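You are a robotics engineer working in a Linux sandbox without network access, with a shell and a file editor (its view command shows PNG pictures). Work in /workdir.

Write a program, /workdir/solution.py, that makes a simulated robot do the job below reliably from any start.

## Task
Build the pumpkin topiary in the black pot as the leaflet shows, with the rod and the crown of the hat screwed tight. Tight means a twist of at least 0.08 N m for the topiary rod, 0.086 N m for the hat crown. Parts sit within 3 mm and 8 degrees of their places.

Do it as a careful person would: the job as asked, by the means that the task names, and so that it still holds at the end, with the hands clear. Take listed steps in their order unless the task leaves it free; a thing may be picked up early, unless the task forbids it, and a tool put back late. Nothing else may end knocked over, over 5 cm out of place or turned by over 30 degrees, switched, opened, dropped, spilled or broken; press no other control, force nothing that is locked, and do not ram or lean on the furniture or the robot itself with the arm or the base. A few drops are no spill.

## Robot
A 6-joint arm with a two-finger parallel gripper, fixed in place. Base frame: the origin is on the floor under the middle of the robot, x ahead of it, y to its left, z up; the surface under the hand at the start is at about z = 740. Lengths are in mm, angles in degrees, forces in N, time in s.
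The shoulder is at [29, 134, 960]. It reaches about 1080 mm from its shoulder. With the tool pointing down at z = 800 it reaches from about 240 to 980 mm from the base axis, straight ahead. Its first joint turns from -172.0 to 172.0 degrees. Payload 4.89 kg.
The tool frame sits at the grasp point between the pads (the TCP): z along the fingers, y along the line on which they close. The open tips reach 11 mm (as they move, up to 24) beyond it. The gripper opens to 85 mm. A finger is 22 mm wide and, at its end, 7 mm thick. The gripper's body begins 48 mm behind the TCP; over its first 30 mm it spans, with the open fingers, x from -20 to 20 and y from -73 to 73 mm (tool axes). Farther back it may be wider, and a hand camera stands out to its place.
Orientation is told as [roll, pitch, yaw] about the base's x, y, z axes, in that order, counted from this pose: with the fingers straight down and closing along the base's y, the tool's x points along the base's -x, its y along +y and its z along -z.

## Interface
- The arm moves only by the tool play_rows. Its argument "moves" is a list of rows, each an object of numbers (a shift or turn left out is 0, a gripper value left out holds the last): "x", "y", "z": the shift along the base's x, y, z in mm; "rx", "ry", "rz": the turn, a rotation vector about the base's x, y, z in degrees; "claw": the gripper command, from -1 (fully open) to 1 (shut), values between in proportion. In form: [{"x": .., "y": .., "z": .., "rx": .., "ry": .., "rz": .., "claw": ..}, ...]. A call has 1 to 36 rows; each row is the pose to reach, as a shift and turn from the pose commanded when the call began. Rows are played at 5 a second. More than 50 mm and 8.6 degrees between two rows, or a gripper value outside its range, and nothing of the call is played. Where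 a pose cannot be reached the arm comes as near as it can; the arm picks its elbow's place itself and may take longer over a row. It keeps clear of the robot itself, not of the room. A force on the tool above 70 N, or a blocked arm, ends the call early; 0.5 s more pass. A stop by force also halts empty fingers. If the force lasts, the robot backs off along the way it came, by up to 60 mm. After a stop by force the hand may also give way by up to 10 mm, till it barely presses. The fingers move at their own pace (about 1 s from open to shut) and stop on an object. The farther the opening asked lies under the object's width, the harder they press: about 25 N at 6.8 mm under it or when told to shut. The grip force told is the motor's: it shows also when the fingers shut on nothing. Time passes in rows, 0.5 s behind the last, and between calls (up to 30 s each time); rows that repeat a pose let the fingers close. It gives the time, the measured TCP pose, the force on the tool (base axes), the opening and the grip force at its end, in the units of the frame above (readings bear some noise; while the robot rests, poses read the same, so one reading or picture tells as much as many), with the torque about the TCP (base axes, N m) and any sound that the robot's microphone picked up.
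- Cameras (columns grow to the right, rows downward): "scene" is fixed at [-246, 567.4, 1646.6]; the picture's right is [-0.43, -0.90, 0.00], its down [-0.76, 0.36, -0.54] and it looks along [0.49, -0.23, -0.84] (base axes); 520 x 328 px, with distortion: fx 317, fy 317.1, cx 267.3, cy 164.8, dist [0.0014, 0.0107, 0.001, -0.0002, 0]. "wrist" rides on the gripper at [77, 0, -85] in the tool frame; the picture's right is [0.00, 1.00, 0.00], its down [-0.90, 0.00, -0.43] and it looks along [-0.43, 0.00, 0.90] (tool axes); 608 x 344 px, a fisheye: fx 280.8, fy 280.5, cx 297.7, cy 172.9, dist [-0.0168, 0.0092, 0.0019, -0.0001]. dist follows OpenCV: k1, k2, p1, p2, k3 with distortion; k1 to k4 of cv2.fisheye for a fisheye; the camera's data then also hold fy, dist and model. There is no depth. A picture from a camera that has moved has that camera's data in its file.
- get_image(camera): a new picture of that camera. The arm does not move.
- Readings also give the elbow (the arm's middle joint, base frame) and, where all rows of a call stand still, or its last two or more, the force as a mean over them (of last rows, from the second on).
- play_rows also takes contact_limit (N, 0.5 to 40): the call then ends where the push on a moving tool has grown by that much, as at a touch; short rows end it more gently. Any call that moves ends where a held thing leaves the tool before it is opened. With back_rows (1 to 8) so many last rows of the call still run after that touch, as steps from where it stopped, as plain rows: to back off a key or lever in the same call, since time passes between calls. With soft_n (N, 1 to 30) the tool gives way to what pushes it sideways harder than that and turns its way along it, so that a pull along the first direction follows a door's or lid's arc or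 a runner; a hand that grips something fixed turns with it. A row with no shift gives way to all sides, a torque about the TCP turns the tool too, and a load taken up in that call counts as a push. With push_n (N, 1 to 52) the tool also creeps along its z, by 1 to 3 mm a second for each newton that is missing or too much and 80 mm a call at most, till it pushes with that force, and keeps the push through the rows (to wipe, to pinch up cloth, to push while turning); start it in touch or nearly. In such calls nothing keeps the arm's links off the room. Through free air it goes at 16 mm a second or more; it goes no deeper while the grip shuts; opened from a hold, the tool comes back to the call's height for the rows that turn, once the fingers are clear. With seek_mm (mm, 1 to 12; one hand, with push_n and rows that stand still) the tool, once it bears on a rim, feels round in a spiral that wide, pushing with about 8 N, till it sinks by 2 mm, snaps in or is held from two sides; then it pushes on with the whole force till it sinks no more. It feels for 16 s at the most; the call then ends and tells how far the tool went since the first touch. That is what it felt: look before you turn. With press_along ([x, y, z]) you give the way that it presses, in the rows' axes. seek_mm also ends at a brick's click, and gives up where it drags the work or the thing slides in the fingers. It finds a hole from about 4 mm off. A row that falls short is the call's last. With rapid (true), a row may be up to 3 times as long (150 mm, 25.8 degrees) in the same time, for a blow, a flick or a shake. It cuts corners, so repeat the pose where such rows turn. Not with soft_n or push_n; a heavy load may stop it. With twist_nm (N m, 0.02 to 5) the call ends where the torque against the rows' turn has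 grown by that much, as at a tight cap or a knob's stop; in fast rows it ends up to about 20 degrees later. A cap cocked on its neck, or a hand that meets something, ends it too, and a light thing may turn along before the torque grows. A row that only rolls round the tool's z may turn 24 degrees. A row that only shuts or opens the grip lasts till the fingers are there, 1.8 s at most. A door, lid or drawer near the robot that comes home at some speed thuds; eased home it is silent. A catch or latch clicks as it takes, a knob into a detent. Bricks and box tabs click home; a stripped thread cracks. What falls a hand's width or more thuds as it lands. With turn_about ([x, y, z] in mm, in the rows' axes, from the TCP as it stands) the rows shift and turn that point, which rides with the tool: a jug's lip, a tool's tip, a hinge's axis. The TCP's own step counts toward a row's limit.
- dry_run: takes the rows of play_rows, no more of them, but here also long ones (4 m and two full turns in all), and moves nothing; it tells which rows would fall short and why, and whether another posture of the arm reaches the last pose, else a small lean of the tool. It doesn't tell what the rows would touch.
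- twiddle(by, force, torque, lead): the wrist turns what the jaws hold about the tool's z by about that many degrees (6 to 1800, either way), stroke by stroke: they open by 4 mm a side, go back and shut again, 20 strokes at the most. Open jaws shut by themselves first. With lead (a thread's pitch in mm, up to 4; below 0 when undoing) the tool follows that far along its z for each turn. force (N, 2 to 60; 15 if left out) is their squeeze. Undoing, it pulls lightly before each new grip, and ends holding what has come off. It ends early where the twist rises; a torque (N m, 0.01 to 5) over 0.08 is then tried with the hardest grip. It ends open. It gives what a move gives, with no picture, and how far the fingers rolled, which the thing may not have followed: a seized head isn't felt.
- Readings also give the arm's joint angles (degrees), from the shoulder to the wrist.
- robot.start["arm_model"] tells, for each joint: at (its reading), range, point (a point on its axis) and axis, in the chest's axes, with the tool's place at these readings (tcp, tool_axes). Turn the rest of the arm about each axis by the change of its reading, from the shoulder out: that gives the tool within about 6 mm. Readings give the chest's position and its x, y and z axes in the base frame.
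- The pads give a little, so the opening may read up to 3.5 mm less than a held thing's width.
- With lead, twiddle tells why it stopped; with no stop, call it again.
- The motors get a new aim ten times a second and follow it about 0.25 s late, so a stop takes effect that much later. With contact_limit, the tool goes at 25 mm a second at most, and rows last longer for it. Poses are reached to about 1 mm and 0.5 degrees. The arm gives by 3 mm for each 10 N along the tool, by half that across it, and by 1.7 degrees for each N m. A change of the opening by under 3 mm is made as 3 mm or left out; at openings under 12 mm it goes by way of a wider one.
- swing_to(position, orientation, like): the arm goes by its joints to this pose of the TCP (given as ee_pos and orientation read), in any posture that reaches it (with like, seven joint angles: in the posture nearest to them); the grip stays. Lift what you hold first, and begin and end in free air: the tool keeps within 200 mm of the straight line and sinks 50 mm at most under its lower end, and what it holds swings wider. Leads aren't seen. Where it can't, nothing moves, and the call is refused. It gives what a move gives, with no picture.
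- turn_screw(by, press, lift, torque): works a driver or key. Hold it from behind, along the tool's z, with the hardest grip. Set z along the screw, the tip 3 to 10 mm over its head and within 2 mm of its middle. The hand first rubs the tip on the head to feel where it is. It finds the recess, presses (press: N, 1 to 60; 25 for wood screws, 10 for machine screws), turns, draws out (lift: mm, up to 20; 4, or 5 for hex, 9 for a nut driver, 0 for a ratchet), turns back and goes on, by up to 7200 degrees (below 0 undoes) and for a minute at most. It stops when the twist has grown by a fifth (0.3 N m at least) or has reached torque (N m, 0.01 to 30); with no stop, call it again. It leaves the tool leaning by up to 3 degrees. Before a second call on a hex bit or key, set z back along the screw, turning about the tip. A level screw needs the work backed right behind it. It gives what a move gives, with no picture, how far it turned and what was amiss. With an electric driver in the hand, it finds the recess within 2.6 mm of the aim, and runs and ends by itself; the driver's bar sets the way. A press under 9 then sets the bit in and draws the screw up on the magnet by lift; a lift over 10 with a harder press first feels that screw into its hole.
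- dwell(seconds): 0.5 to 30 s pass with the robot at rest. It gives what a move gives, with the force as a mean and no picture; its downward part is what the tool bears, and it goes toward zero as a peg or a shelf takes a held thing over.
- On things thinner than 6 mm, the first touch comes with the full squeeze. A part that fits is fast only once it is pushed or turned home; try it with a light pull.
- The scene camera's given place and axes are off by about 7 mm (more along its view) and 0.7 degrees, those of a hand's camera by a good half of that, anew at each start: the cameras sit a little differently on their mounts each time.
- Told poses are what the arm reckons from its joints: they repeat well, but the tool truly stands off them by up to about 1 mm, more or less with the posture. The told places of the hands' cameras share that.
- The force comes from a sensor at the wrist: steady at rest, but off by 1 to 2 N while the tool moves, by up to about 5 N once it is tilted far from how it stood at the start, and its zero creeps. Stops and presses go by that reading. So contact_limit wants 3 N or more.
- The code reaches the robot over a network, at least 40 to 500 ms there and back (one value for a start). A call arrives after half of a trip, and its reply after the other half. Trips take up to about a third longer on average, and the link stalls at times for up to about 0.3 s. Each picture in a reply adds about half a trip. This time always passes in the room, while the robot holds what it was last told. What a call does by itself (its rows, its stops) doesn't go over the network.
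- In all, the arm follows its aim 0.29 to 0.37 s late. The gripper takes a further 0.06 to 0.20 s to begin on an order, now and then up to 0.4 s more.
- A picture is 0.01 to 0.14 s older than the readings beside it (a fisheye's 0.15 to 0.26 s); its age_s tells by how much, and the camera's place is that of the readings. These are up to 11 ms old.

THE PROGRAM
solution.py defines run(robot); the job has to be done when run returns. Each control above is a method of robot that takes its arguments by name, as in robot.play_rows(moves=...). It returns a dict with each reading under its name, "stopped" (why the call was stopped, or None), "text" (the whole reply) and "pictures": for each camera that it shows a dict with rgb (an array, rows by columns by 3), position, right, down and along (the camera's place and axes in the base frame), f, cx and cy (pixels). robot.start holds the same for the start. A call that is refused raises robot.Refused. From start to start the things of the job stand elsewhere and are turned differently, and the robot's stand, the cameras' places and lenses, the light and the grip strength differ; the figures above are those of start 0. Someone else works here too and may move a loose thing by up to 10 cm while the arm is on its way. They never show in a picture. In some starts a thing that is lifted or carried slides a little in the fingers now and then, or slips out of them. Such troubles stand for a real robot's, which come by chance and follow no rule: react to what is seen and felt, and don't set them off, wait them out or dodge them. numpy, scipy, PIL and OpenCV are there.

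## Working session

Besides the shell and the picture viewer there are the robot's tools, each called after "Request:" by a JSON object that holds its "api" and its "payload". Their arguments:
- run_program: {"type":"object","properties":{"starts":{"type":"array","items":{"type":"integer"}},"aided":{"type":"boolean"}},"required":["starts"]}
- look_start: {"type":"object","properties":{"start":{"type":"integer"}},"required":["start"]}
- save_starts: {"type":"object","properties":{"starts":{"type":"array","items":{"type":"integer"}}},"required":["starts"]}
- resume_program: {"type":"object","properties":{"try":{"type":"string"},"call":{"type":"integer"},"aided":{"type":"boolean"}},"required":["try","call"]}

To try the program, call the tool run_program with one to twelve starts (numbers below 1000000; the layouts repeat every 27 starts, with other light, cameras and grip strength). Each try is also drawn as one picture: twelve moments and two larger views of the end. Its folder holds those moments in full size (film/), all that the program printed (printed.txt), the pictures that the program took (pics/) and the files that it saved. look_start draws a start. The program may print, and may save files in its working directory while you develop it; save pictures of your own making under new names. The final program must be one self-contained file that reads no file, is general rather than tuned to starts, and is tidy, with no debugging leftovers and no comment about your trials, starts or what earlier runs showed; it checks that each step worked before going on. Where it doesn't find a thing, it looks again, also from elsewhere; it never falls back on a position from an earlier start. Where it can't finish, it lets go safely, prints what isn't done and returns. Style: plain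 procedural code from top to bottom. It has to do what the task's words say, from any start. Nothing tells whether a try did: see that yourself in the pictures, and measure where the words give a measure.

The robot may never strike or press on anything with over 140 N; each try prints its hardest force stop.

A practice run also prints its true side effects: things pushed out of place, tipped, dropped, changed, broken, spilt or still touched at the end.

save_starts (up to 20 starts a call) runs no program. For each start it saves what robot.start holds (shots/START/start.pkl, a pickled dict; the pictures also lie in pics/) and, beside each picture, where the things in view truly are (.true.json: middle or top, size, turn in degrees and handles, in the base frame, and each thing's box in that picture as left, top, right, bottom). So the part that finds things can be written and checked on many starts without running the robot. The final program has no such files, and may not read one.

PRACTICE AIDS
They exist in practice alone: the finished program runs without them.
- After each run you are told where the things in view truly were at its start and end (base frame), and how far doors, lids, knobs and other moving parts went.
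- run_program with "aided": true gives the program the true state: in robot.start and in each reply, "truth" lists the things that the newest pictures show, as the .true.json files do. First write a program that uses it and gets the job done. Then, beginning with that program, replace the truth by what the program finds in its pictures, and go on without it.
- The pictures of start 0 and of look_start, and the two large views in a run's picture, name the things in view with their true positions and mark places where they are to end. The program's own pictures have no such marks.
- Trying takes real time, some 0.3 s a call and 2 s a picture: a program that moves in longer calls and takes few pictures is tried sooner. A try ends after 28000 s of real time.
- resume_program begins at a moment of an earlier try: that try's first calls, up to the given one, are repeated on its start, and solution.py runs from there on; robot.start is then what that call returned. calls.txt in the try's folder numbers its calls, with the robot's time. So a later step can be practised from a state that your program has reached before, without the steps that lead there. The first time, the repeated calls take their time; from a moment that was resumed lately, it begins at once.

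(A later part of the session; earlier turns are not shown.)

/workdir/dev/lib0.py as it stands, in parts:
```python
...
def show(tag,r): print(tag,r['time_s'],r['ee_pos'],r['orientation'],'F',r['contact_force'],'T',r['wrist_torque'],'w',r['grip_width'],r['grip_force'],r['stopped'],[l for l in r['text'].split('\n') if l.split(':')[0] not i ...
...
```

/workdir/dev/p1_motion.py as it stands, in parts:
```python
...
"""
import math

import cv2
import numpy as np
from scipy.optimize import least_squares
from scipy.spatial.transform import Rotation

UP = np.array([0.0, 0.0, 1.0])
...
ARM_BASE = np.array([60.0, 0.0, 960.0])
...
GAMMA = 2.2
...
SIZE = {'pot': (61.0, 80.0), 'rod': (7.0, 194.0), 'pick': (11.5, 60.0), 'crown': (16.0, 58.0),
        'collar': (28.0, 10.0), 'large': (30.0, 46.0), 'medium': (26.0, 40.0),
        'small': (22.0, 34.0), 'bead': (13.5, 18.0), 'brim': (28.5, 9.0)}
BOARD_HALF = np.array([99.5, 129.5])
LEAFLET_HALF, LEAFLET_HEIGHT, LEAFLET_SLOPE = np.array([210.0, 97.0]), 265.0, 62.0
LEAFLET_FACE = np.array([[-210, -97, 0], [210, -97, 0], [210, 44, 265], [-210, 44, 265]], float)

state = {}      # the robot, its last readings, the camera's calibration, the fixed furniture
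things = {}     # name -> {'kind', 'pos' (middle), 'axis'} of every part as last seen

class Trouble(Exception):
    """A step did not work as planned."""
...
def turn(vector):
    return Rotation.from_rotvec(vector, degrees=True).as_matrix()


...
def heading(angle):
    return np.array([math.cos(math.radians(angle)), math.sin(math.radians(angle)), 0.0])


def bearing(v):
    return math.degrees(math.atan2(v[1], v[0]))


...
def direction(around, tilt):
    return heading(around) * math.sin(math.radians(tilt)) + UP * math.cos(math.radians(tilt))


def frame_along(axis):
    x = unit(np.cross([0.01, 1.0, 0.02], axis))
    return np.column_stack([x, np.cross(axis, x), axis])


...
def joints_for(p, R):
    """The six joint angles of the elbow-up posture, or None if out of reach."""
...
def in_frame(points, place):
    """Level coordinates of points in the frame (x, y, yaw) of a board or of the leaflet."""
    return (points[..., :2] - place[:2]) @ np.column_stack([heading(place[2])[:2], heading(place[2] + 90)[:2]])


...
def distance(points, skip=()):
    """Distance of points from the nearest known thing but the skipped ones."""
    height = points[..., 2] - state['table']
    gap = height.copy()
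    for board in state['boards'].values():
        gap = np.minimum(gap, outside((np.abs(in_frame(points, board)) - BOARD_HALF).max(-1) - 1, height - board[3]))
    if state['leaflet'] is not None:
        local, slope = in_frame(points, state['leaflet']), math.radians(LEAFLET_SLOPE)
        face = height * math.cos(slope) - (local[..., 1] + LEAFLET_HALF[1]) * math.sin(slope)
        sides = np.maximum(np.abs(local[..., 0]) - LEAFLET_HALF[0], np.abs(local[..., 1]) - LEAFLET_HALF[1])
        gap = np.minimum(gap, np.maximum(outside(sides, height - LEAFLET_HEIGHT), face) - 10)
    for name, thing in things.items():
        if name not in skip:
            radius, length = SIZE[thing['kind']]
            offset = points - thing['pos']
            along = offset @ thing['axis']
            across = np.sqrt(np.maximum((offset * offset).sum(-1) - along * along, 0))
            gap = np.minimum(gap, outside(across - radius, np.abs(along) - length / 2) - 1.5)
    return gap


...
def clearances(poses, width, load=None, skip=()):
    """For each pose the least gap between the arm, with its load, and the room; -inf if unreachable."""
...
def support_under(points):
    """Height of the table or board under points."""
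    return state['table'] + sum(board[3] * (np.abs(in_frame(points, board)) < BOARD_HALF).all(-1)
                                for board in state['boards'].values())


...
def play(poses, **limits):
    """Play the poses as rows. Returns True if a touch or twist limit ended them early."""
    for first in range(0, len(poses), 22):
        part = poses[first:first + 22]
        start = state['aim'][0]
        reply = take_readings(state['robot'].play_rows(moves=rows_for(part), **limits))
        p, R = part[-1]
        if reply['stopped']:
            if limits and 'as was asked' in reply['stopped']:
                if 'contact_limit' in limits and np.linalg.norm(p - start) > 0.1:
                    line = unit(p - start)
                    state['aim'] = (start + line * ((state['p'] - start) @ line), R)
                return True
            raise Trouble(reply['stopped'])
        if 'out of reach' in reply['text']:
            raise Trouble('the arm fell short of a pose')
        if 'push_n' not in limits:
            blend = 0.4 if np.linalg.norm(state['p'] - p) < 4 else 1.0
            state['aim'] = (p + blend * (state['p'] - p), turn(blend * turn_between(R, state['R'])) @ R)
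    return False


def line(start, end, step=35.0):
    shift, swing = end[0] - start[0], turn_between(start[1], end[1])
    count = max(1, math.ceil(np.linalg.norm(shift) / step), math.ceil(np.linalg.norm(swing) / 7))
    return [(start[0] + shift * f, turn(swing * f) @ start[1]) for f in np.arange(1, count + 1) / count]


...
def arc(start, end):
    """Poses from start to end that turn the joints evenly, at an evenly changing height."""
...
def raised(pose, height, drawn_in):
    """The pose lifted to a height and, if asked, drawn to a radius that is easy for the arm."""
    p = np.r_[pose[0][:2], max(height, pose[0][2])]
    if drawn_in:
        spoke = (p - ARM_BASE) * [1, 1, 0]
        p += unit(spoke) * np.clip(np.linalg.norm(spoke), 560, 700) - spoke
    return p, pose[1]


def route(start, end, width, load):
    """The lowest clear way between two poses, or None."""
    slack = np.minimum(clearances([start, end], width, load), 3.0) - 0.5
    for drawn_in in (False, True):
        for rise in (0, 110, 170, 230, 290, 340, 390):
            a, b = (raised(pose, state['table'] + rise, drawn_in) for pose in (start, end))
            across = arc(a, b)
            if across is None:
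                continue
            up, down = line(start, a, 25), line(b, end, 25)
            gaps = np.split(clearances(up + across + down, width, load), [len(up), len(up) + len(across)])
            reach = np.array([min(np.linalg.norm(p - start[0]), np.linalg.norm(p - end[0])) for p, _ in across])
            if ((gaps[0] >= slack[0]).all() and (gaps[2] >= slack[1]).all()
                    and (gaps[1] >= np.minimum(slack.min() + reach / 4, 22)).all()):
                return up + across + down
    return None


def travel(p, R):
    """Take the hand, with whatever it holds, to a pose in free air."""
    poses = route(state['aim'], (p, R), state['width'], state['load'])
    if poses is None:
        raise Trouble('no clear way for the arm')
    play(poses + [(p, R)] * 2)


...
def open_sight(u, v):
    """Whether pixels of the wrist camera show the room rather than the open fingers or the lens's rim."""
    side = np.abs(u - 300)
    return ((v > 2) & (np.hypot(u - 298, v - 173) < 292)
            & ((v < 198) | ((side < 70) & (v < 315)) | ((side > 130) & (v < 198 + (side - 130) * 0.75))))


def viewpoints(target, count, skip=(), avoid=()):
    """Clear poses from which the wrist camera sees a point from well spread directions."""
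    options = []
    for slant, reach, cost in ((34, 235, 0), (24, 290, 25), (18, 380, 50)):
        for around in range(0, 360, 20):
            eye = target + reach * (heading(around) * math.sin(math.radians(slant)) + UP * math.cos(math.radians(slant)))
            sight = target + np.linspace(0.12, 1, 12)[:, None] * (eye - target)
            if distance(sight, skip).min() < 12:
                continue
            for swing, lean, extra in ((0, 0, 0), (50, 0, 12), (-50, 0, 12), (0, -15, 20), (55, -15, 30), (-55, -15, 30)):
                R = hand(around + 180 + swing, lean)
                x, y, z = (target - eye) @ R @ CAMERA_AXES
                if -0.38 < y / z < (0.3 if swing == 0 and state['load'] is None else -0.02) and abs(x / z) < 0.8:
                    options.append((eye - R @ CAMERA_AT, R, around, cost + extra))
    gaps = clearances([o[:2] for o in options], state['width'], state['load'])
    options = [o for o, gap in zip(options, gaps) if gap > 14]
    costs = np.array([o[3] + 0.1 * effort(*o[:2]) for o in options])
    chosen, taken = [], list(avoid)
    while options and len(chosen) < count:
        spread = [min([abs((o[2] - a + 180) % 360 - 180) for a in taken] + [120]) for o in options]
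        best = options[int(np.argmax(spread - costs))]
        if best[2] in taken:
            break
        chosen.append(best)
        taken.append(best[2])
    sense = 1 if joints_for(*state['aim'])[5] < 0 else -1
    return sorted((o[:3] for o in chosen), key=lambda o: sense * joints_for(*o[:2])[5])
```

```bash
cd /workdir/runs; for d in 010_start8 011_start8 012_start8; do echo "=== $d"; sed -n '/^def run/,$p' $d/solution.py | cut -c1-200 | head -45; cut -c1-200 $d/printed.txt | head -14; done
```

```text
=== 010_start8
def run(robot):
    begin(robot)
    move(S['p']+[0,0,60])
    O=[(1.5,0),(-1.5,0),(0,1.5),(0,-1.5),(2.5,0),(-2.5,0),(0,2.5),(3.5,0),(0,0)]
    thread('collar',(288,754,745),56,10,1.0,110,820,O)
    thread('large',(-31,451,763),60,46,12,200,830,O)
    thread('bead',(173,491,761),27,18,1.5,150,876,O)
    thread('small',(501,221,783),44,34,8,120,894,[(0,0)])
    thread('brim',(241,612,757),57,9,1,120,928,O,t=0)
    # crown
    c=np.array([439,163,766.]); R=hand(azim(c),0); p=c+[0,0,1.5+ext(32)]
    grip(50); over(p,R,1060); show('crown',grip(0,6)); shot('crown_held'); move(p+[0,0,30],step=10); move([p[0],p[1],1080])
    t=np.array([363,326,1005+1.5+ext(32)+4]); jmove([363,326,1080],hand(46)); move(t,hold=2); shot('crown_top')
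    r=move(t-[0,0,15],step=2,contact_limit=4); print('in',t[2]-4-S['p'][2],st(r)); tru('crown')
    for i in range(4):
        r=note(robot.twiddle(by=1800,force=25,torque=0.12,lead=1.25)); show('tw',r); print(r['fingers rolled']); tru('crown','rod','pot')
        if r['stopped']: break
    shot('crown_done')
    move(S['p']+[0,0,70],claw=-1)
collar 56.1 [ 7.7  0.  18.1]
   (1.5, 0) in 14.6 z1014.4 F[0.7, -0.3, 1.3] T[-0.08, -0.03, 0.02] STOP
   (-1.5, 0) in 15.2 z1013.8 F[0.7, 0.1, 1.8] T[-0.19, -0.04, 0.04] STOP
   (0, 1.5) in 15.0 z1014.0 F[1.3, 0.1, 2.1] T[-0.14, -0.05, 0.04] STOP
   (0, -1.5) in 14.8 z1014.2 F[0.5, -0.3, 1.7] T[-0.18, -0.06, 0.04] STOP
   (2.5, 0) in 14.4 z1014.6 F[0.6, -0.5, 1.5] T[-0.07, -0.03, 0.02] STOP
   (-2.5, 0) in 14.9 z1014.1 F[0.5, 0.2, 1.7] T[-0.17, -0.06, 0.06] STOP
   (0, 2.5) in 13.6 z1015.4 F[1.4, 0.3, 1.6] T[-0.11, -0.02, 0.04] STOP
   (3.5, 0) in 12.8 z1016.2 F[0.9, -0.3, 1.6] T[-0.11, 0.01, 0.05] STOP
   (0, 0) in 16.2 z1012.8 F[0.7, -0.1, 1.2] T[-0.11, -0.01, 0.01] STOP
  seat 819.8 z843.8 F[0.6, 0.3, 2.7] T[-0.15, -0.05, 0.05] STOP
    [('topiary p', [363.0, 326.0, 780.0], 90.0, 0), ('leaf coll', [362.0, 326.0, 825.0], 137.0, 0)]
large 59.6 [ 0.8  0.6 13.5]
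   (1.5, 0) in 15.1 z1024.0 F[1.0, -1.3, 1.5] T[-0.07, 0.0, 0.0] STOP
=== 011_start8
def run(robot):
    begin(robot)
    c=np.array([511,93,766.]); R=hand(azim(c),0); p=c+[0,0,2+ext(23)]
    grip(40); over(p,R,1000); print(st(grip(0,6)),S['last']['grip_width']); shot('pick_held')
    for i in range(3): print('lift',st(move(S['p']+[0,0,4],step=2,hold=2)))
    move(p+[0,0,30],step=10); move([p[0],p[1],1000])
    t=np.array([365.5,279.1,820+22+ext(23)+3]); R=hand(40); jmove([t[0],t[1],1000],R); move(t,hold=2); shot('pick_top')
    for off in [(x,0) for x in (-3,-2,-1.5,-1,0,1,1.5,2,3)]+[(0,x) for x in (-3,-2,-1.5,-1,1,1.5,2,3)]+[(0,0)]:
        q=t+[off[0],off[1],0]; move(q,R,hold=1); move(q,R,hold=1); a=S['p']-t
        r=move(q-[0,0,11],step=2,contact_limit=3); print(a[:2].round(1),'in %.1f'%(t[2]-3-S['p'][2]),end='; ')
        if off!=(0,0): move(np.r_[S['p'][:2],t[2]],step=6)
    print()
    for i in range(6):
        r=move(S['p']-[0,0,2.5],step=2,hold=2); print('in %.1f'%(t[2]-3-S['p'][2]),r['contact_force'])
        if r['contact_force'][2]>10: break
    grip(40); tru('candy'); move(S['p']+[0,0,60])
    # rod
    c=np.array([625,206,910.]); R=hand(azim(c),0)
    grip(40); over(c,R); grip(0,6); move(c+[0,0,40],step=8); move(c+[0,0,150])
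    t=np.array([363,326,820+166+4.]); R=hand(azim(t)+135,0)
    jmove([t[0],t[1],1060],R)
    for off in [(4,0),(3,0),(2,0),(1,0),(0,0)]:
        q=t+[off[0],off[1],0]; move(q,R,hold=1); move(q,R,hold=1)
        r=move(q-[0,0,12],step=2,contact_limit=4); print(off,'in %.1f'%(t[2]-4-S['p'][2]),st(r))
        r=play([(S['p'],S['R'])]*6,push_n=6); print('  push %.1f'%(t[2]-4-S['p'][2]),st(r))
        for k in range(2):
            r=play([(S['p'],rot([0,0,-15*i])@S['R']) for i in range(1,11)],push_n=6); print('  turn %.1f'%(t[2]-4-S['p'][2]),st(r),r['ee_pos'])
        z=S['p'][2]; r=move(S['p']+[0,0,8],step=1.5,contact_limit=10); print('  pull %.1f'%(S['p'][2]-z),st(r)); tru('rod','pot')
        if r['stopped']: break
        move(S['p']+[0,0,5]); jmove(q+[0,0,5],R)
z791.3 F[0.3, 0.0, 0.4] T[0.0, 0.05, 0.0]  22.9
lift z795.4 F[0.4, 0.0, -0.4] T[0.0, 0.04, 0.01] 
lift z799.7 F[0.4, -0.1, -0.1] T[0.0, 0.04, 0.0] 
lift z803.4 F[0.4, -0.3, -0.6] T[0.03, 0.03, -0.01] 
[-3.  0.] in 0.5; [-1.8  0.5] in 1.1; [-0.9 -0.7] in 1.4; [-1.   0.1] in 2.2; [-1.1 -0.7] in 7.5; [1.7 0.6] in 3.5; [2.3 0.1] in 1.5; [ 1.6 -0.9] in 2.4; [3.7 0.3] in 0.5; [ 0.1 -3.7] in 0.3; [-0.3 -2
in 9.8 [2.9, 1.3, 1.5]
in 13.0 [0.6, -0.6, 0.4]
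in 14.8 [0.1, -0.6, 0.9]
in 17.9 [0.0, -0.7, 0.7]
in 19.9 [0.2, -0.2, 1.1]
in 20.3 [-1.1, -1.3, 6.5]
    [('candy cor', [648.0, 60.0, 751.0], -131.0, 104), ('candy cor', [365.0, 279.0, 830.0], -18.0, 0)]
(4, 0) in -0.1 z986.1 F[0.2, -0.4, 0.4] T[0.05, 0.01, -0.02] stopped in row 4: the force on the tool changed by as much a
  push 0.0 z986.0 F[0.2, -0.8, 5.4] T[0.06, 0.13, -0.02] 
=== 012_start8
def run(robot):
    begin(robot)
    move(S['p']+[0,0,60],hold=2)
    for name,seq in (('zero',[(0,0,0)]*4),('x+',[(.3,0,0)]*8),('x-',[(-.3,0,0)]*8),('z',[(0,0,-2)]*5+[(0,0,2)]*5),('big',[(0,0,-20),(0,0,20)]*3+[(0,0,0)]*2)):
        cmd=S['p'].copy(); print(name,end=': ')
        for d in seq:
            cmd+=d; raw(d); print((S['p']-cmd).round(1),end='')
        print()
    for name,c,d,h,gz,yaw,seat in (('collar',(288,754,745),56,10,1.0,110,820),('large',(-31,451,763),60,46,12,200,830)):
        t=-38; c=np.array(c,float); R=hand(yaw,t)
        low=ext(d)*math.cos(math.radians(t))+11*abs(math.sin(math.radians(t)))
        zt=c[2]-h/2+gz+low
        u=R[:,2]; s=min((zt-c[2])/-u[2],ext(d)-3)
        corner=ext(d)*u+11*R[:,0]*(1 if R[2,0]<0 else -1)
        p=np.r_[(c-corner)[:2]-unit(u[:2])*2,zt] if h<12 else np.r_[(c-s*u)[:2],zt]
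        grip(min(85,d+18)); over(p+[0,0,50],R,1060); move(p,step=15,hold=2); r=grip(0,6)
        rel=S['R'].T@(c-S['p']); move(p+[0,0,40],step=10); move([p[0],p[1],1060])
        R=hand(136,t); top=np.array([363,326,1005+h/2+4.])-R@rel
        jmove([top[0],top[1],1070],R)
        for off in [(2,0),(0,-2),(-3,0),(0,3.5)]:
            move(top+[off[0],off[1],0],R,step=15,hold=2); F0=np.array(raw((0,0,0),hold=3)['mean force']); print(name,off)
            for k in range(6):
                r=raw((0,0,top[2]-32-S['p'][2]),n=8,hold=0,contact_limit=3)
                if not r['stopped']: print('   through',(S['p']-top).round(1)); break
                a=(S['p']-top).round(1); r=raw((0,0,-1.5),hold=3); F=np.array(r['mean force'])-F0
                print('  ',a,(S['p']-top).round(1),F.round(1))
                l=np.linalg.norm(F[:2]); raw(np.r_[F[:2]/l*0.8,2.0])
            move(np.r_[S['p'][:2],top[2]],step=6)
        move(top,R,hold=2); move(top-[0,0,30],step=3,contact_limit=8); move(np.r_[S['p'][:2],seat+h/2-(R@rel)[2]-3],step=5,contact_limit=5)
        grip(d+10); move(S['p']-unit(np.r_[R[:2,2],0])*45+[0,0,20],step=10)
zero: [ 0.   0.  -0.1][ 0.   0.  -0.1][ 0.   0.  -0.1][ 0.   0.  -0.1]
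x+: [-0.3  0.   0. ][ 0.3 -0.4  0.1][-0.  -0.4  0.1][-0.3 -0.4  0.1][-0.6 -0.4  0.1][ 0.6 -0.1  0. ][ 0.3 -0.1  0. ][-0.  -0.1  0. ]
x-: [0.3 0.  0. ][0.6 0.  0. ][0.9 0.  0. ][-0.3 -0.5  0. ][ 0.  -0.5  0. ][ 0.3 -0.5  0. ][ 0.6 -0.5  0. ][0.  0.2 0.1]
z: [ 0.  -0.2  0.2][ 0.1 -0.1  0.1][-0.1 -0.2  0. ][ 0.2  0.  -0.2][-0.1 -0.2  0. ][-0.1 -0.3  0.2][ 0.1 -0.1  0.1][ 0.1 -0.1  0.1][ 0.1 -0.2  0. ][ 0.  -0.2  0.1]
big: [-0.2 -0.2  0.5][0.  0.  0.1][0. 0. 0.][-0.1 -0.1  0.2][0.1 0.  0.2][-0.2 -0.8  0.5][-0.1 -0.8  0.3][-0.1 -0.8  0.4]
collar (2, 0)
   [  1.6  -0.3 -19.2] [  1.5  -0.4 -19.5] [-0.3 -0.2  2.9]
   [  1.5  -0.5 -19.4] [  1.5  -0.5 -20.6] [-0.6 -0.   2.2]
   through [  0.   -0.7 -31.9]
collar (0, -2)
   [  0.4  -1.5 -19.6] [  0.   -1.6 -21.2] [0.  0.2 1.1]
   through [  0.5  -1.  -31.9]
collar (-3, 0)
   [ -2.7   0.6 -17.8] [ -2.7   0.5 -18.4] [-0.   0.2  0.5]
```

```bash
cd /workdir/runs; tail -n +13 011_start8/printed.txt | cut -c1-170; grep -A12 -i "^crown" 010_start8/printed.txt | cut -c1-330; tail -5 010_start8/calls.txt | cut -c1-300
```

```text
(4, 0) in -0.1 z986.1 F[0.2, -0.4, 0.4] T[0.05, 0.01, -0.02] stopped in row 4: the force on the tool changed by as much a
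  push 0.0 z986.0 F[0.2, -0.8, 5.4] T[0.06, 0.13, -0.02] 
  turn -0.2 z986.2 F[-0.2, 0.0, 5.6] T[0.12, -0.03, 0.02]  [368.0, 326.6, 986.2]
  turn -0.2 z986.2 F[-0.1, -0.2, 5.5] T[0.04, 0.1, 0.0]  [368.0, 326.6, 986.2]
  pull 5.8 z992.0 F[0.1, -0.2, -0.3] T[0.04, 0.01, -0.01] 
    [('topiary p', [363.0, 326.0, 780.0], 93.0, 0), ('topiary r', [367.0, 326.0, 923.0], 175.0, 0)]
(3, 0) in 1.1 z984.9 F[-1.4, -0.3, 0.6] T[0.05, 0.07, 0.01] stopped in row 5: the force on the tool changed by as much a
  push 1.1 z984.9 F[-2.6, -0.6, 5.3] T[0.05, 0.13, -0.03] 
  turn 1.6 z984.4 F[-2.7, -1.2, 5.4] T[0.07, 0.2, 0.02]  [365.3, 325.8, 984.4]
  turn 2.2 z983.8 F[-2.6, -0.3, 5.4] T[0.05, 0.13, 0.0]  [365.6, 326.0, 983.8]
  pull 0.0 z983.8 F[-1.2, 0.5, -1.5] T[0.0, 0.04, 0.01] stopped in row 6: the force on the tool changed by as much a
    [('topiary p', [364.0, 326.0, 780.0], 92.0, 0), ('topiary r', [365.0, 326.0, 915.0], 176.0, 0)]
crown 729.1 [438.9, 162.7, 790.6] [-0.1, -0.2, 23.0] F [0.0, -1.6, 0.7] T [0.22, -0.04, 0.0] w 31.9 26.7 None []
in 2.147366842313886 z1027.5 F[0.6, -3.2, 0.7] T[0.29, 0.07, 0.01] STOP
    [('hat crown', [363.0, 327.0, 1032.0], -24.0, 0)]
tw 810.6 [363.4, 325.7, 1026.0] [0.3, 0.2, -124.6] F [0.2, -1.2, 0.2] T [0.18, 0.02, -0.03] w 47.7 0.0 None []
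1070.0
    [('topiary p', [363.0, 326.0, 780.0], 90.0, 0), ('topiary r', [363.0, 326.0, 908.0], -76.0, 0), ('hat crown', [363.0, 326.0, 1026.0], -21.0, 0)]
tw 861.1 [363.4, 325.8, 1024.8] [0.7, 0.0, -65.4] F [0.5, -1.0, 0.2] T [0.13, 0.06, -0.02] w 47.2 0.1 the twist at the wrist rose to the torque asked for []
486.0
    [('topiary p', [363.0, 326.0, 780.0], 90.0, 0), ('topiary r', [363.0, 326.0, 908.0], -81.0, 0), ('hat crown', [363.0, 326.0, 1024.0], 157.0, 0)]
295 811.0 s get_image
296 861.1 s twiddle
297 861.5 s get_image
298 862.2 s get_image
299 863.7 s play_rows
```

```bash
cd /workdir/dev; cat > p2_fit.py <<'E'


# ---------------------------------------------------------------- camera

def view_of(picture):
    light = cv2.GaussianBlur((picture['rgb'].astype(np.float32) + 4) ** GAMMA, (0, 0), 0.7)
    return dict(picture, rgb=light, tones=tones(np.log(light)), jaws_open=state['load'] is None,
                axes=np.column_stack([picture['right'], picture['down'], picture['along']]))


def snapshot():
    reply = state['robot'].get_image(camera='wrist')
    dev_shot(reply)  #DEV
    return view_of(reply['pictures']['wrist'])


def camera_of(view):
    """The wrist camera's true place and axes, corrected for how it sits on its mount."""
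    return view['position'] + view['axes'] @ state['mount'][0], view['axes'] @ state['mount'][1]


def project(view, points):
    eye, axes = camera_of(view)
    x, y, z = np.moveaxis((points - eye) @ axes, -1, 0)
    radius = np.hypot(x, y) + 1e-9
    angle = np.arctan2(radius, z)
    scale = state['mount'][2] * angle * np.polyval(np.r_[view['dist'][::-1], 1.0], angle ** 2) / radius
    return np.stack([view['cx'] + view['f'] * scale * x, view['cy'] + view['fy'] * scale * y], -1)


def in_sight(view, pixels):
    u, v = pixels[..., 0], pixels[..., 1]
    return open_sight(u, v) if view['jaws_open'] else (v > 2) & (v < 340) & (np.hypot(u - 298, v - 173) < 292)


def sample(image, pixels):
    u, v = np.moveaxis(pixels.astype(np.float32), -1, 0)
    return cv2.remap(image, u, v, cv2.INTER_LINEAR, borderMode=cv2.BORDER_REPLICATE)


def tones(logs):
    """Redness, yellowness and brightness from the logarithms of red, green and blue light."""
    red, green, blue = np.moveaxis(logs, -1, 0) / GAMMA
    return red - green, (red + green) / 2 - blue, (red + green + blue) / 3


# ---------------------------------------------------------------- fitting outlines to edges
# A shape is a list of pieces: points, with the surface's normals if they form a fixed line.

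def circle(radius, height, x=0.0, count=40):
    angles = np.arange(count) * 2 * math.pi / count
    return np.column_stack([x + radius * np.cos(angles), radius * np.sin(angles), np.full(count, height)])


def solid(*profile):
    """A convex body turned from (radius, height) pairs; its silhouette is what shows."""
    return np.vstack([circle(r, h) for r, h in profile]), None


def rim(radius, height, facing, x=0.0, count=24):
    """A circle on an end face that looks up (1) or down (-1)."""
    return circle(radius, height, x, count), np.tile(facing * UP, (count, 1))


def band(radius, height, slope):
    """The line between two colours on a cone's side."""
    return circle(radius, height), circle(math.cos(math.radians(slope)), math.sin(math.radians(slope)))


def barrel(radius, half, taper):
    """A bored part that is the same at both ends."""
    side = [(radius * (1 - taper * abs(f) ** 3), half * f) for f in (-1, -0.8, -0.5, 0, 0.5, 0.8, 1)]
    return [solid(*side), rim(8, half, 1), rim(8, -half, -1)]


def rectangle(corners):
    points = np.vstack([np.linspace(a, b, 22)[1:-1] for a, b in zip(corners, np.roll(corners, -1, 0))])
    return points, np.tile(UP, (len(points), 1))


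def rod_from(height):
    """The rod from a height above its middle up to the end of its stud."""
    stud = [solid((4, max(84, height)), (4, 95.5))]
    return [solid((7, height), (7, 81.5), (4.5, 84))] + stud if height < 80 else stud


SHAPES = {
    'rod': rod_from(-85),
    'pick': [solid((10.5, -10), (11.2, -6), (10.8, 3), (6.8, 18), (3.6, 27), (0.3, 30)), solid((3.5, -30), (3.5, -10)),
             band(10.8, 3, 10), band(6.8, 18, 15)],
    'crown': [solid((16, -29), (16, -15), (1.2, 29.5)), band(16, -15, 10)],
    'collar': barrel(28.2, 4.9, 0), 'brim': barrel(28.4, 4.2, 0), 'bead': barrel(13.1, 8.8, 0.13),
    'large': barrel(28.6, 22.8, 0.36), 'medium': barrel(25.5, 19.8, 0.33), 'small': barrel(21.2, 17, 0.25),
    'board': [rectangle(np.c_[BOARD_HALF * [[1, 1], [-1, 1], [-1, -1], [1, -1]], np.zeros(4)])],
    'leaflet': [rectangle(LEAFLET_FACE)],
}


def topiary_shape():
    """The pot's top with its free holes, the picks that stand in it and the rod's bare length."""
    placed = [thing for thing in things.values() if 'seat' in thing]
    shape = [rim(60.4, POT_TOP, 1, count=60)]
    shape += [rim(4, POT_TOP, 1, x) for x in (0, PICK_HOLE, -PICK_HOLE) if all(t['seat'][0] != x for t in placed)]
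    shape += [(SHAPES[t['kind']][0][0] + t['seat'], None) for t in placed if t['kind'] in ('pick', 'crown')]
    kinds = [thing['kind'] for thing in placed]
    if 'rod' in kinds and 'crown' not in kinds:
        covered = POT_TOP + sum(SIZE[kind][1] for kind in kinds if kind in RINGS)
        shape += [(points + ROD_SEAT * UP, None) for points, _ in rod_from(covered - ROD_SEAT)]
    return shape


def outline(shape, pos, frame, view):
    """The points of a thing at which a view should show an edge, their pixels and the edges' normals."""
    eye, pieces = camera_of(view)[0], []
    for points, normals in shape:
        points = pos + points @ frame.T
        pixels = project(view, points)
        if normals is None:
            order = cv2.convexHull(pixels.astype(np.float32), returnPoints=False)[:, 0]
            order = np.r_[order, order[0]]
            way = np.r_[0, np.cumsum(np.linalg.norm(np.diff(pixels[order], axis=0), axis=1))]
            steps = np.linspace(0, way[-1], int(np.clip(way[-1] / 2.5, 12, 100)), endpoint=False)
            points = np.column_stack([np.interp(steps, way, points[order, i]) for i in range(3)])
            pixels = project(view, points)
        tangent = np.roll(pixels, -1, 0) - np.roll(pixels, 1, 0)
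        across = tangent[:, ::-1] * [1, -1] / (np.linalg.norm(tangent, axis=1)[:, None] + 1e-9)
        shown = in_sight(view, pixels)
        if normals is not None:
            shown &= ((eye - points) * (normals @ frame.T)).sum(1) > 0.25 * np.linalg.norm(eye - pos)
        pieces.append((np.c_[points, pixels, across], shown, normals is None))
    bodies = [piece for piece in pieces if piece[2]]
    for (front, _, _), (behind, shown, _) in itertools.permutations(bodies, 2):
        shown &= (behind[:, 3:5] @ front[:, 5:].T - (front[:, 3:5] * front[:, 5:]).sum(1)).max(1) > 1
    return np.hsplit(np.vstack([rows[shown] for rows, shown, _ in pieces]), [3, 5])


def nearest_edges(view, pixels, across, reach):
    """How far along each normal the likeliest edge lies, in pixels, and how clear it is (0 to 1)."""
    steps = np.arange(-reach - 1, reach + 1.1, 0.5)
    lines = pixels[:, None] + steps[:, None] * across[:, None]
    along = (across[:, ::-1] * [1, -1])[:, None]
    colours = sum(sample(view['rgb'], lines + side * along) for side in (-1, 0, 1)) / 3
    red, yellow, light = tones((colours[:, 2:] - colours[:, :-2]) / (colours.mean(1, keepdims=True) + 600))
    steep = np.sqrt(light ** 2 + 3 * red ** 2 + yellow ** 2)
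    before, middle, after = steep[:, :-2], steep[:, 1:-1], steep[:, 2:]
    steps, rows = steps[2:-2], np.arange(len(pixels))
    clear = (middle >= before) * (middle > after) * middle ** 2 / (middle ** 2 + 0.06 ** 2)
    best = np.argmax(clear * np.sqrt(middle) * np.exp(-(steps / reach) ** 2), 1)
    fine = 0.25 * (before - after) / np.minimum(before + after - 2 * middle, -1e-6)
    return steps[best] + np.clip(fine[rows, best], -0.25, 0.25), clear[rows, best]


def fit(shape, pos, frame, views, slack, reaches, basis=np.eye(3), calibrate=False):
    """Shift and turn a thing till its outline lies on the edges that the views show.

    The slack gives the likely error of the start along and about the basis's axes; the reaches
    tell how many pixels away edges are sought in each round. With calibrate, the camera's mount
    is corrected too. Returns the pose and the share of the outline that was found.
    """
    spread = np.r_[slack, 2.5, 2.5, 7.0, 0.4, 0.4, 0.4, 0.01] if calibrate else np.array(slack, float)
    moved, share = np.zeros(len(spread)), 0.0
    for reach in reaches:
        slopes, errors, weights = [], [], []
        for view in views:
            points, pixels, across = outline(shape, pos, frame, view)
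            if len(points):
                error, weight = nearest_edges(view, pixels, across, reach)
                eye, axes = camera_of(view)
                pull = ((project(view, points + 0.1 * np.eye(3)[:, None]) - pixels) * across).sum(-1).T / 0.1
                slope = [pull @ basis, np.radians(np.cross(points - pos, pull)) @ basis]
                if calibrate:
                    slope += [-pull @ axes, -np.radians(np.cross(points - eye, pull)) @ axes,
                              ((pixels - [view['cx'], view['cy']]) * across).sum(1, keepdims=True)]
                slopes.append(np.hstack(slope))
                errors.append(error)
                weights.append(weight)
        if not errors:
            return pos, frame, 0.0
        slopes, errors, weights = np.vstack(slopes), np.concatenate(errors), np.concatenate(weights)
        step = np.zeros(len(spread))
        for scale in (1.0, 0.5, 0.3, 0.3):
            trust = weights / (1 + ((errors - slopes @ step) / (scale * reach)) ** 2) ** 2
            step = np.linalg.solve(slopes.T @ (trust[:, None] * slopes) + np.diag(spread ** -2.0),
                                   slopes.T @ (trust * errors) - moved / spread ** 2)
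        moved += step
        pos, frame = pos + basis @ step[:3], turn(basis @ step[3:6]) @ frame
        if calibrate:
            offset, tilt, zoom = state['mount']
            state['mount'] = (offset + step[6:9], tilt @ turn(step[9:12]), zoom + step[12])
        share = float(np.mean(weights * np.exp(-((errors - slopes @ step) / 1.2) ** 2)))
    return pos, frame, share


def best_fit(fits):
    return max(fits, key=lambda result: result[2])
E
cat > p3_find.py <<'E'


# ---------------------------------------------------------------- colours on a plan of the table

def ramp(value, low, high):
    return np.clip((value - low) / (high - low), 0, 1)


COLOURS = {     # how much a pixel looks like each colour, from its tones relative to the table's grey
    'green': lambda red, yellow, light: ramp(red, -0.09, -0.16) * ramp(yellow, 0.1, 0.2),
    'orange': lambda red, yellow, light: ramp(red, 0.42, 0.55) * ramp(yellow, 0.5, 0.8),
    'yellow': lambda red, yellow, light: ramp(yellow, 0.6, 0.85) * ramp(red, 0, 0.1) * ramp(red, 0.55, 0.42),
    'purple': lambda red, yellow, light: ramp(yellow, -0.2, -0.4),
    'black': lambda red, yellow, light: ramp(light, -0.7, -1.1) * ramp(np.hypot(red, yellow), 0.45, 0.3),
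    'white': lambda red, yellow, light: (ramp(red - 0.2 * yellow, 0.01, 0.03) * ramp(np.hypot(red, yellow), 0.22, 0.15)
                                         * ramp(light, -1.0, -0.7)),
    'wood': lambda red, yellow, light: (ramp(yellow, 0.12, 0.22) * ramp(yellow, 0.8, 0.6)
                                        * ramp(red, 0.05, 0.11) * ramp(red, 0.4, 0.3)),
    'brown': lambda red, yellow, light: ramp(yellow - 0.5 * light, 0.2, 0.8) * ramp(yellow, 0.2, 0.3) * ramp(yellow, 0.9, 0.7),
}


def colour_map(view, colour):
    if colour not in view:
        view[colour] = COLOURS[colour](*(tone - np.float32(grey) for tone, grey in zip(view['tones'], state['grey'])))
    return view[colour]


def cover(image, view, points, value):
    """Paint the silhouette of some points into an image."""
    return cv2.fillConvexPoly(image, cv2.convexHull(project(view, points).round().astype(np.int32)), value)


def blank_out(views, known=(), leaflet=True):
    """Mark in each view the pixels that the fingers, the known things and the leaflet leave free."""
    bodies = []
    for thing in known:
        radius, length = SIZE[thing['kind']]
        bodies.append(thing['pos'] + solid((radius + 2, -length / 2), (radius + 2, length / 2))[0] @ frame_along(thing['axis']).T)
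    if leaflet and state['leaflet'] is not None:
        x, y, yaw = state['leaflet']
        bodies.append([x, y, state['table']] + SHAPES['leaflet'][0][0] @ turn([0, 0, yaw]).T)
    for view in views:
        rows, columns = np.indices(view['rgb'].shape[:2])
        view['free'] = in_sight(view, np.dstack([columns, rows])).astype(np.float32)
        for body in bodies:
            cover(view['free'], view, body, 0)


def level_grid(centre, half, cell):
    steps = cell * np.arange(-round(half / cell), round(half / cell) + 1)
    return np.dstack(np.meshgrid(centre[0] + steps, centre[1] + steps))


def plan_view(views, colour, grid, height):
    """The mean over the views of a colour at a height above the grid, and whether they see it."""
    points = np.dstack([grid, np.zeros(grid.shape[:2]) + height])
    total, seen = 0, 0
    for view in views:
        pixels = project(view, points)
        weight = sample(view['free'], pixels) * ramp(np.linalg.norm(points - view['position'], axis=2), 850, 550)
        total, seen = total + weight * sample(colour_map(view, colour), pixels), seen + weight
    return total / (seen + 0.3), seen / (seen + 0.3)


def contrast(inner, outer):
    return inner / inner.sum() - outer / outer.sum()


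def spots(plan, grid, radius, count):
    """The places, with their scores, where a plan is most above its surroundings within a radius."""
    cell, reach = grid[0, 1, 0] - grid[0, 0, 0], 1.3 * radius + 12
    away = np.linalg.norm(level_grid((0, 0), reach, cell), axis=2)
    response = cv2.filter2D(plan, -1, contrast(away < 0.9 * radius, (away > 1.2 * radius + 3) & (away <= reach)))
    found = []
    for _ in range(count):
        best = np.unravel_index(np.argmax(response), response.shape)
        found.append((grid[best], response[best]))
        response[np.linalg.norm(grid - grid[best], axis=2) < radius + 12] = -1
    return found


def best_place(layers, grid, yaws):
    """Where (x, y, yaw) patterns match plans best, and how well; a layer is a plan and its pattern(x, y)."""
    offsets, options = level_grid((0, 0), 260, grid[0, 1, 0] - grid[0, 0, 0]), []
    for yaw in yaws:
        x, y = np.moveaxis(in_frame(offsets, np.array([0, 0, yaw])), -1, 0)
        response = sum(cv2.filter2D(plan, -1, pattern(x, y), borderType=cv2.BORDER_CONSTANT) for plan, pattern in layers)
        best = np.unravel_index(np.argmax(response), response.shape)
        options.append((np.r_[grid[best], yaw], response[best]))
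    return max(options, key=lambda option: option[1])


# ---------------------------------------------------------------- finding things

def fit_level(kind, place, height, views, slack, reaches):
    """Fit a board or the leaflet, given as (x, y, yaw); returns that and the share of the outline found."""
    pos, frame, share = fit(SHAPES[kind], np.r_[place[:2], state['table'] + height], turn([0, 0, place[2]]), views,
                            [slack, slack, FIXED, FIXED, FIXED, slack / 3], reaches)
    return np.r_[pos[:2], bearing(frame[:, 0])], share


def set_topiary(pos, frame):
    things['pot'] = {'kind': 'pot', 'pos': pos, 'axis': UP, 'frame': frame}
    for thing in things.values():
        if 'seat' in thing:
            thing['pos'] = pos + frame @ thing['seat']


def find_pot(views):
    """Find the pot anywhere in the views by its green top. Returns whether it was there."""
    blank_out(views)
    grid = level_grid(np.mean([view['position'] for view in views], 0), 540, 6)
    plan = plan_view(views, 'green', grid, state['table'] + 2 * POT_TOP)[0]
    (spot, score), = spots(plan, grid, SIZE['pot'][0], 1)
    if score < 0.35:
        return False
    shape, slack = topiary_shape(), [15, 15, FIXED, FIXED, FIXED, 15]
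    pos = fit(shape[:1], np.r_[spot, state['table'] + POT_TOP], np.eye(3), views, slack, (10, 6, 3))[0]
    near = bearing(things['pot']['frame'][:, 0]) if 'pot' in things else 0.0
    pos, frame, share = best_fit(fit(shape, pos, turn([0, 0, near + yaw]), views, slack, (4, 2, 2)) for yaw in range(-90, 90, 6))
    note('find_pot %.2f %.2f' % (score, share), pos)  #DEV
    set_topiary(pos, frame)
    return True


def measure_grey(views):
    """Take the table round the pot as the neutral colour."""
    ring = things['pot']['pos'] + np.vstack([circle(radius, -POT_TOP) for radius in (85, 100, 115, 130)])
    pixels = [project(view, ring) for view in views]
    light = np.vstack([sample(view['rgb'], at[None])[0][in_sight(view, at)] for view, at in zip(views, pixels)])
    state['grey'] = np.median(tones(np.log(light)), axis=1)
    for view in views:
        for colour in COLOURS:
            view.pop(colour, None)


def find_leaflet(views):
    """The leaflet is a sloping sheet of white paper that faces the robot from beyond the pot."""
    pot, layers = things['pot']['pos'], []
    blank_out(views, things.values(), leaflet=False)
    grid = level_grid(pot + 300 * heading(bearing(pot - ARM_BASE)), 480, 8)
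    for height in (0, 50, 110, 170):
        row = np.interp(height, LEAFLET_FACE[1:3, 2], LEAFLET_FACE[1:3, 1])
        plan, seen = plan_view(views, 'white', grid, state['table'] + height)

        def pattern(x, y, row=row, foot=height == 0):
            strip, within = (y > row) & (y < row + 17), np.abs(x) < LEAFLET_HALF[0]
            beside = strip & ~within & (np.abs(x) < LEAFLET_HALF[0] + 35)
            return contrast(strip & within, beside | (foot & within & (y < row) & (y > row - 20)))
        layers.append((plan - 0.3 * seen, pattern))
    place, score = best_place(layers, grid, bearing(pot - ARM_BASE) - 90 + np.arange(-45, 46, 3))
    if score > 0.6:
        state['leaflet'], share = fit_level('leaflet', place, 0, views, 10, (8, 6, 4, 3))
        note('leaflet %.2f %.2f' % (score, share), state['leaflet'], dev_err('leaflet', state['leaflet']))  #DEV


def find_boards(views, grid):
    """The two wooden boards; how well each height's outline fits tells the thick one from the thin one."""
    def pattern(x, y):
        beyond = np.maximum(np.abs(x) - BOARD_HALF[0], np.abs(y) - BOARD_HALF[1])
        return contrast((beyond < 0) & (beyond > -40), (beyond > 4) & (beyond < 24))
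    blank_out(views, things.values())
    plan, state['boards'] = plan_view(views, 'wood', grid, state['table'] + 15)[0], []
    for _ in BOARD_HEIGHTS:
        place, score = best_place([(plan, pattern)], grid, range(0, 180, 4))
        plan[(np.abs(in_frame(grid, place)) < BOARD_HALF + 10).all(2)] = 0
        if score > 0.3:
            height, place, share = best_fit((height, *fit_level('board', place, height, views, 8, (7, 5, 3, 2, 2)))
                                            for height in BOARD_HEIGHTS)
            state['boards'].append(np.r_[place, height])
            note('board %.2f %.2f' % (score, share), state['boards'][-1], dev_err('board', place))  #DEV


# How parts look: the radius of the spot that the first colour makes, and each colour's least share.
LOOKS = {'large': (29, {'orange': 0.6}), 'small': (21, {'purple': 0.6}), 'collar': (27, {'green': 0.6}),
         'brim': (28, {'black': 0.6}), 'crown': (14, {'black': 0.3, 'orange': 0.03}),
         'pick': (9, {'orange': 0.12, 'yellow': 0.08}), 'bead': (13, {'yellow': 0.45}),
         'medium': (25, {'white': 0.4}), 'rod': (7, {'brown': 0.3})}


def resting_poses(kind, spot):
    """The ways, as (middle, axis), in which a part may rest with its coloured spot at a place."""
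    radius, length = SIZE[kind]
    floor = np.r_[spot[:2], support_under(spot)]
    if kind == 'rod':
        return [(floor + (length / 2 - 22) * UP, UP)]
    if kind == 'pick':
        lying = [direction(a, 104) for a in range(0, 360, 24)]
        return [(floor + 10 * UP, UP)] + [(floor + 8.8 * UP - 10 * axis, axis) for axis in lying]
    if kind == 'crown':
        return [(floor + length / 2 * UP, UP)] + [(floor + 13 * UP, direction(a, 102)) for a in range(0, 360, 24)]
    leaning = [(22, 60)] if length < radius else [(24, 60), (48, 36), (72, 30), (92, 30)]
    middle = np.r_[spot[:2], state['table'] + 14] if length < radius else floor + radius * UP
    return [(floor + length / 2 * UP, UP)] + [(middle, direction(a, tilt)) for tilt, step in leaning for a in range(0, 360, step)]


def colour_match(kind, pos, frame, views):
    """How well the colours within a part's silhouette suit it (0 to 1)."""
    masks = [cover(np.zeros(view['rgb'].shape[:2], np.uint8), view, pos + SHAPES[kind][0][0] @ frame.T, 1) for view in views]
    area = max(1, sum(int(mask.sum()) for mask in masks))
    return min(min(1.0, sum((colour_map(view, colour) * mask).sum() for view, mask in zip(views, masks)) / area / least)
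               for colour, least in LOOKS[kind][1].items())


def identify(kind, poses, views):
    """Starting from each of some poses, the part that explains the views best, with its score (0 to 1)."""
    middle = poses[0][0]
    views = sorted((view for view in views if in_sight(view, project(view, middle))),
                   key=lambda view: np.linalg.norm(view['position'] - middle))[:5]
    if len(views) < 2:
        return None, 0.0
    slack = [6, 6, 4, 15, 15, 15] if kind != 'rod' else [6, 6, 2, 1, 1, 1]
    rough = sorted((fit(SHAPES[kind], pos, frame_along(axis), views, slack, (6, 3)) for pos, axis in poses),
                   key=lambda result: -result[2])
    pos, frame, share = best_fit(fit(SHAPES[kind], pos, frame, views, slack, (4, 3, 2, 2)) for pos, frame, _ in rough[:4])
    axis = -frame[:, 2] if frame[2, 2] < 0 and kind in RINGS else frame[:, 2]
    return {'kind': kind, 'pos': pos, 'axis': axis}, share * colour_match(kind, pos, frame, views)


def find_parts(views, grid):
    """Find every part that is not yet on the topiary, the plainest kinds first."""
    for kind, (radius, colours) in LOOKS.items():
        names = [name for name, wanted, _ in STEPS if wanted == kind and name not in things]
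        if not names:
            continue
        blank_out(views, things.values())
        rises = {'pick': [14], 'crown': [24], 'rod': [40, 70, 100, 130, 155]}.get(kind, [SIZE[kind][1] / 2 + 3])
        plan = np.mean([plan_view(views, next(iter(colours)), grid, support_under(grid) + rise)[0] for rise in rises], 0)
        found = [identify(kind, resting_poses(kind, spot), views)
                 for spot, score in spots(plan, grid, radius, len(names) + 2) if score > 0.08]
        found.sort(key=lambda option: -option[1])
        note(kind, ['%.2f' % f[1] for f in found], [dev_err(kind, f[0]['pos']) for f in found[:len(names)] if f[0]])  #DEV
        for thing, score in found:
            apart = thing and all(np.linalg.norm(thing['pos'] - other['pos']) > 18 for other in things.values())
            if names and apart and score > 0.22:
                things[names.pop(0)] = thing


def map_table(views):
    """Find the leaflet, the boards and the loose parts afresh."""
    for name in [name for name, thing in things.items() if name != 'pot' and 'seat' not in thing]:
        del things[name]
    grid = level_grid(things['pot']['pos'], 620, 4)
    if state['leaflet'] is None:
        find_leaflet(views)
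    find_boards(views, grid)
    find_parts(views, grid)
E
python - <<'E'
s=open('/workdir/dev/p1_motion.py').read()
s=s.replace("import math\n","import itertools\nimport math\n").replace("from scipy.optimize import least_squares\n","")
s=s.replace("BOARD_HALF = np.array([99.5, 129.5])\n","BOARD_HALF, BOARD_HEIGHTS = np.array([99.5, 129.5]), (12.0, 26.0)\n")
s=s.replace("""
state = {} ""","""
# The leaflet's steps: the part's name, its kind, and where its middle ends in the frame of the pot.
POT_TOP, PICK_HOLE, ROD_SEAT = 40.0, 47.0, 128.0
STEPS = [('first pick', 'pick', (PICK_HOLE, 0, 50)), ('second pick', 'pick', (-PICK_HOLE, 0, 50)),
         ('rod', 'rod', (0, 0, ROD_SEAT)), ('leaf collar', 'collar', (0, 0, 45)),
         ('large pumpkin', 'large', (0, 0, 73)), ('first bead', 'bead', (0, 0, 105)),
         ('medium pumpkin', 'medium', (0, 0, 134)), ('second bead', 'bead', (0, 0, 163)),
         ('small pumpkin', 'small', (0, 0, 189)), ('hat brim', 'brim', (0, 0, 210.5)),
         ('hat crown', 'crown', (0, 0, 244))]
RINGS = ('collar', 'large', 'bead', 'medium', 'small', 'brim')
FIXED = 0.001   # the slack of a quantity that a fit may not change

state = {} """)
s=s.replace("state['boards'].values()","state['boards']")
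i=s.index("def route("); j=s.index("def travel(")
s=s[:i]+'''def route(start, end, width, load):
    """The lowest clear way between two poses, or None."""
    slack = np.clip(clearances([start, end], width, load), -6.0, 3.0) - 0.5
    top = max(start[0][2], end[0][2])
    for drawn_in in (False, True):
        for height in [top] + [z for z in state['table'] + np.array([110, 170, 230, 290, 340, 390]) if z > top]:
            a, b = (raised(pose, height, drawn_in) for pose in (start, end))
            across = arc(a, b)
            if across is None:
                continue
            up, down = line(start, a, 25), line(b, end, 25)
            gaps = np.split(clearances(up + across + down, width, load), [len(up), len(up) + len(across)])
            reach = np.array([min(np.linalg.norm(p - start[0]), np.linalg.norm(p - end[0])) for p, _ in across])
            if ((gaps[0] >= slack[0]).all() and (gaps[2] >= slack[1]).all()
                    and (gaps[1] >= np.minimum(slack.min() + reach / 4, 22)).all()):
                return up + across + down
    return None


'''+s[j:]
s=s.replace("    p = np.r_[pose[0][:2], max(height, pose[0][2])]\n","    p = np.r_[pose[0][:2], height]\n")
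s=s.replace("eye = target + reach * (heading(around) * math.sin(math.radians(slant)) + UP * math.cos(math.radians(slant)))","eye = target + reach * direction(around, slant)")
s=s.replace("""            raise Trouble('the arm fell short of a pose')""","""            note(reply['text'], reply['joint angles'], joints_for(p, R))  #DEV
            raise Trouble('the arm fell short of a pose')""")
open('/workdir/dev/p1_motion.py','w').write(s)
E
cat > devhooks.py <<'E'


import time as _time
_NAMES={'pot':'topiary pot','collar':'leaf collar','large':'large bored','bead':'spacer bead','medium':'medium bored','small':'small bored','brim':'hat brim','pick':'candy corn','rod':'topiary rod','crown':'hat crown','board':'board','leaflet':'leaflet'}
_dev={'n':0,'truth':{}, 't0':_time.time()}
def _fmt(x):
    if isinstance(x,np.ndarray): return '['+' '.join('%.1f'%v for v in x.ravel())+']'
    if isinstance(x,(list,tuple)): return '('+' '.join(_fmt(v) for v in x)+')'
    if isinstance(x,(float,np.floating)): return '%.2f'%x
    return str(x)
def note(*a):
    print('%4.0f #%d'%(state.get('reply',{}).get('time_s',0),_dev['n']),*[_fmt(x) for x in a],flush=True)
def dev_shot(reply):
    _dev['n']+=1
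    T=reply.get('truth') or []
    for n in {t['name'] for t in T}:
        new=[t for t in T if t['name']==n]; old=_dev['truth'].get(n,[])
        if len(new)==1 and ('pick' in n or 'bead' in n) and old:
            new=new+sorted(old,key=lambda t:-np.linalg.norm(np.subtract(t['centre'],new[0]['centre'])))[:1]
        _dev['truth'][n]=new
def dev_true(kind,pos):
    c=[t for n,l in _dev['truth'].items() if _NAMES[kind] in n for t in l]
    return min(c,key=lambda t:np.linalg.norm(np.array(t['centre'][:2])-pos[:2])) if c else None
def dev_err(kind,pos):
    t=dev_true(kind,pos)
    if t is None: return ''
    if kind in('board','leaflet'): return 'err'+_fmt(np.r_[pos[:2]-t['centre'][:2],(pos[2]-t['yaw']+90)%180-90])
    return 'err'+_fmt(pos-t['centre'])+'t%d'%t['tilt']
E
```

```text
(no output)
```

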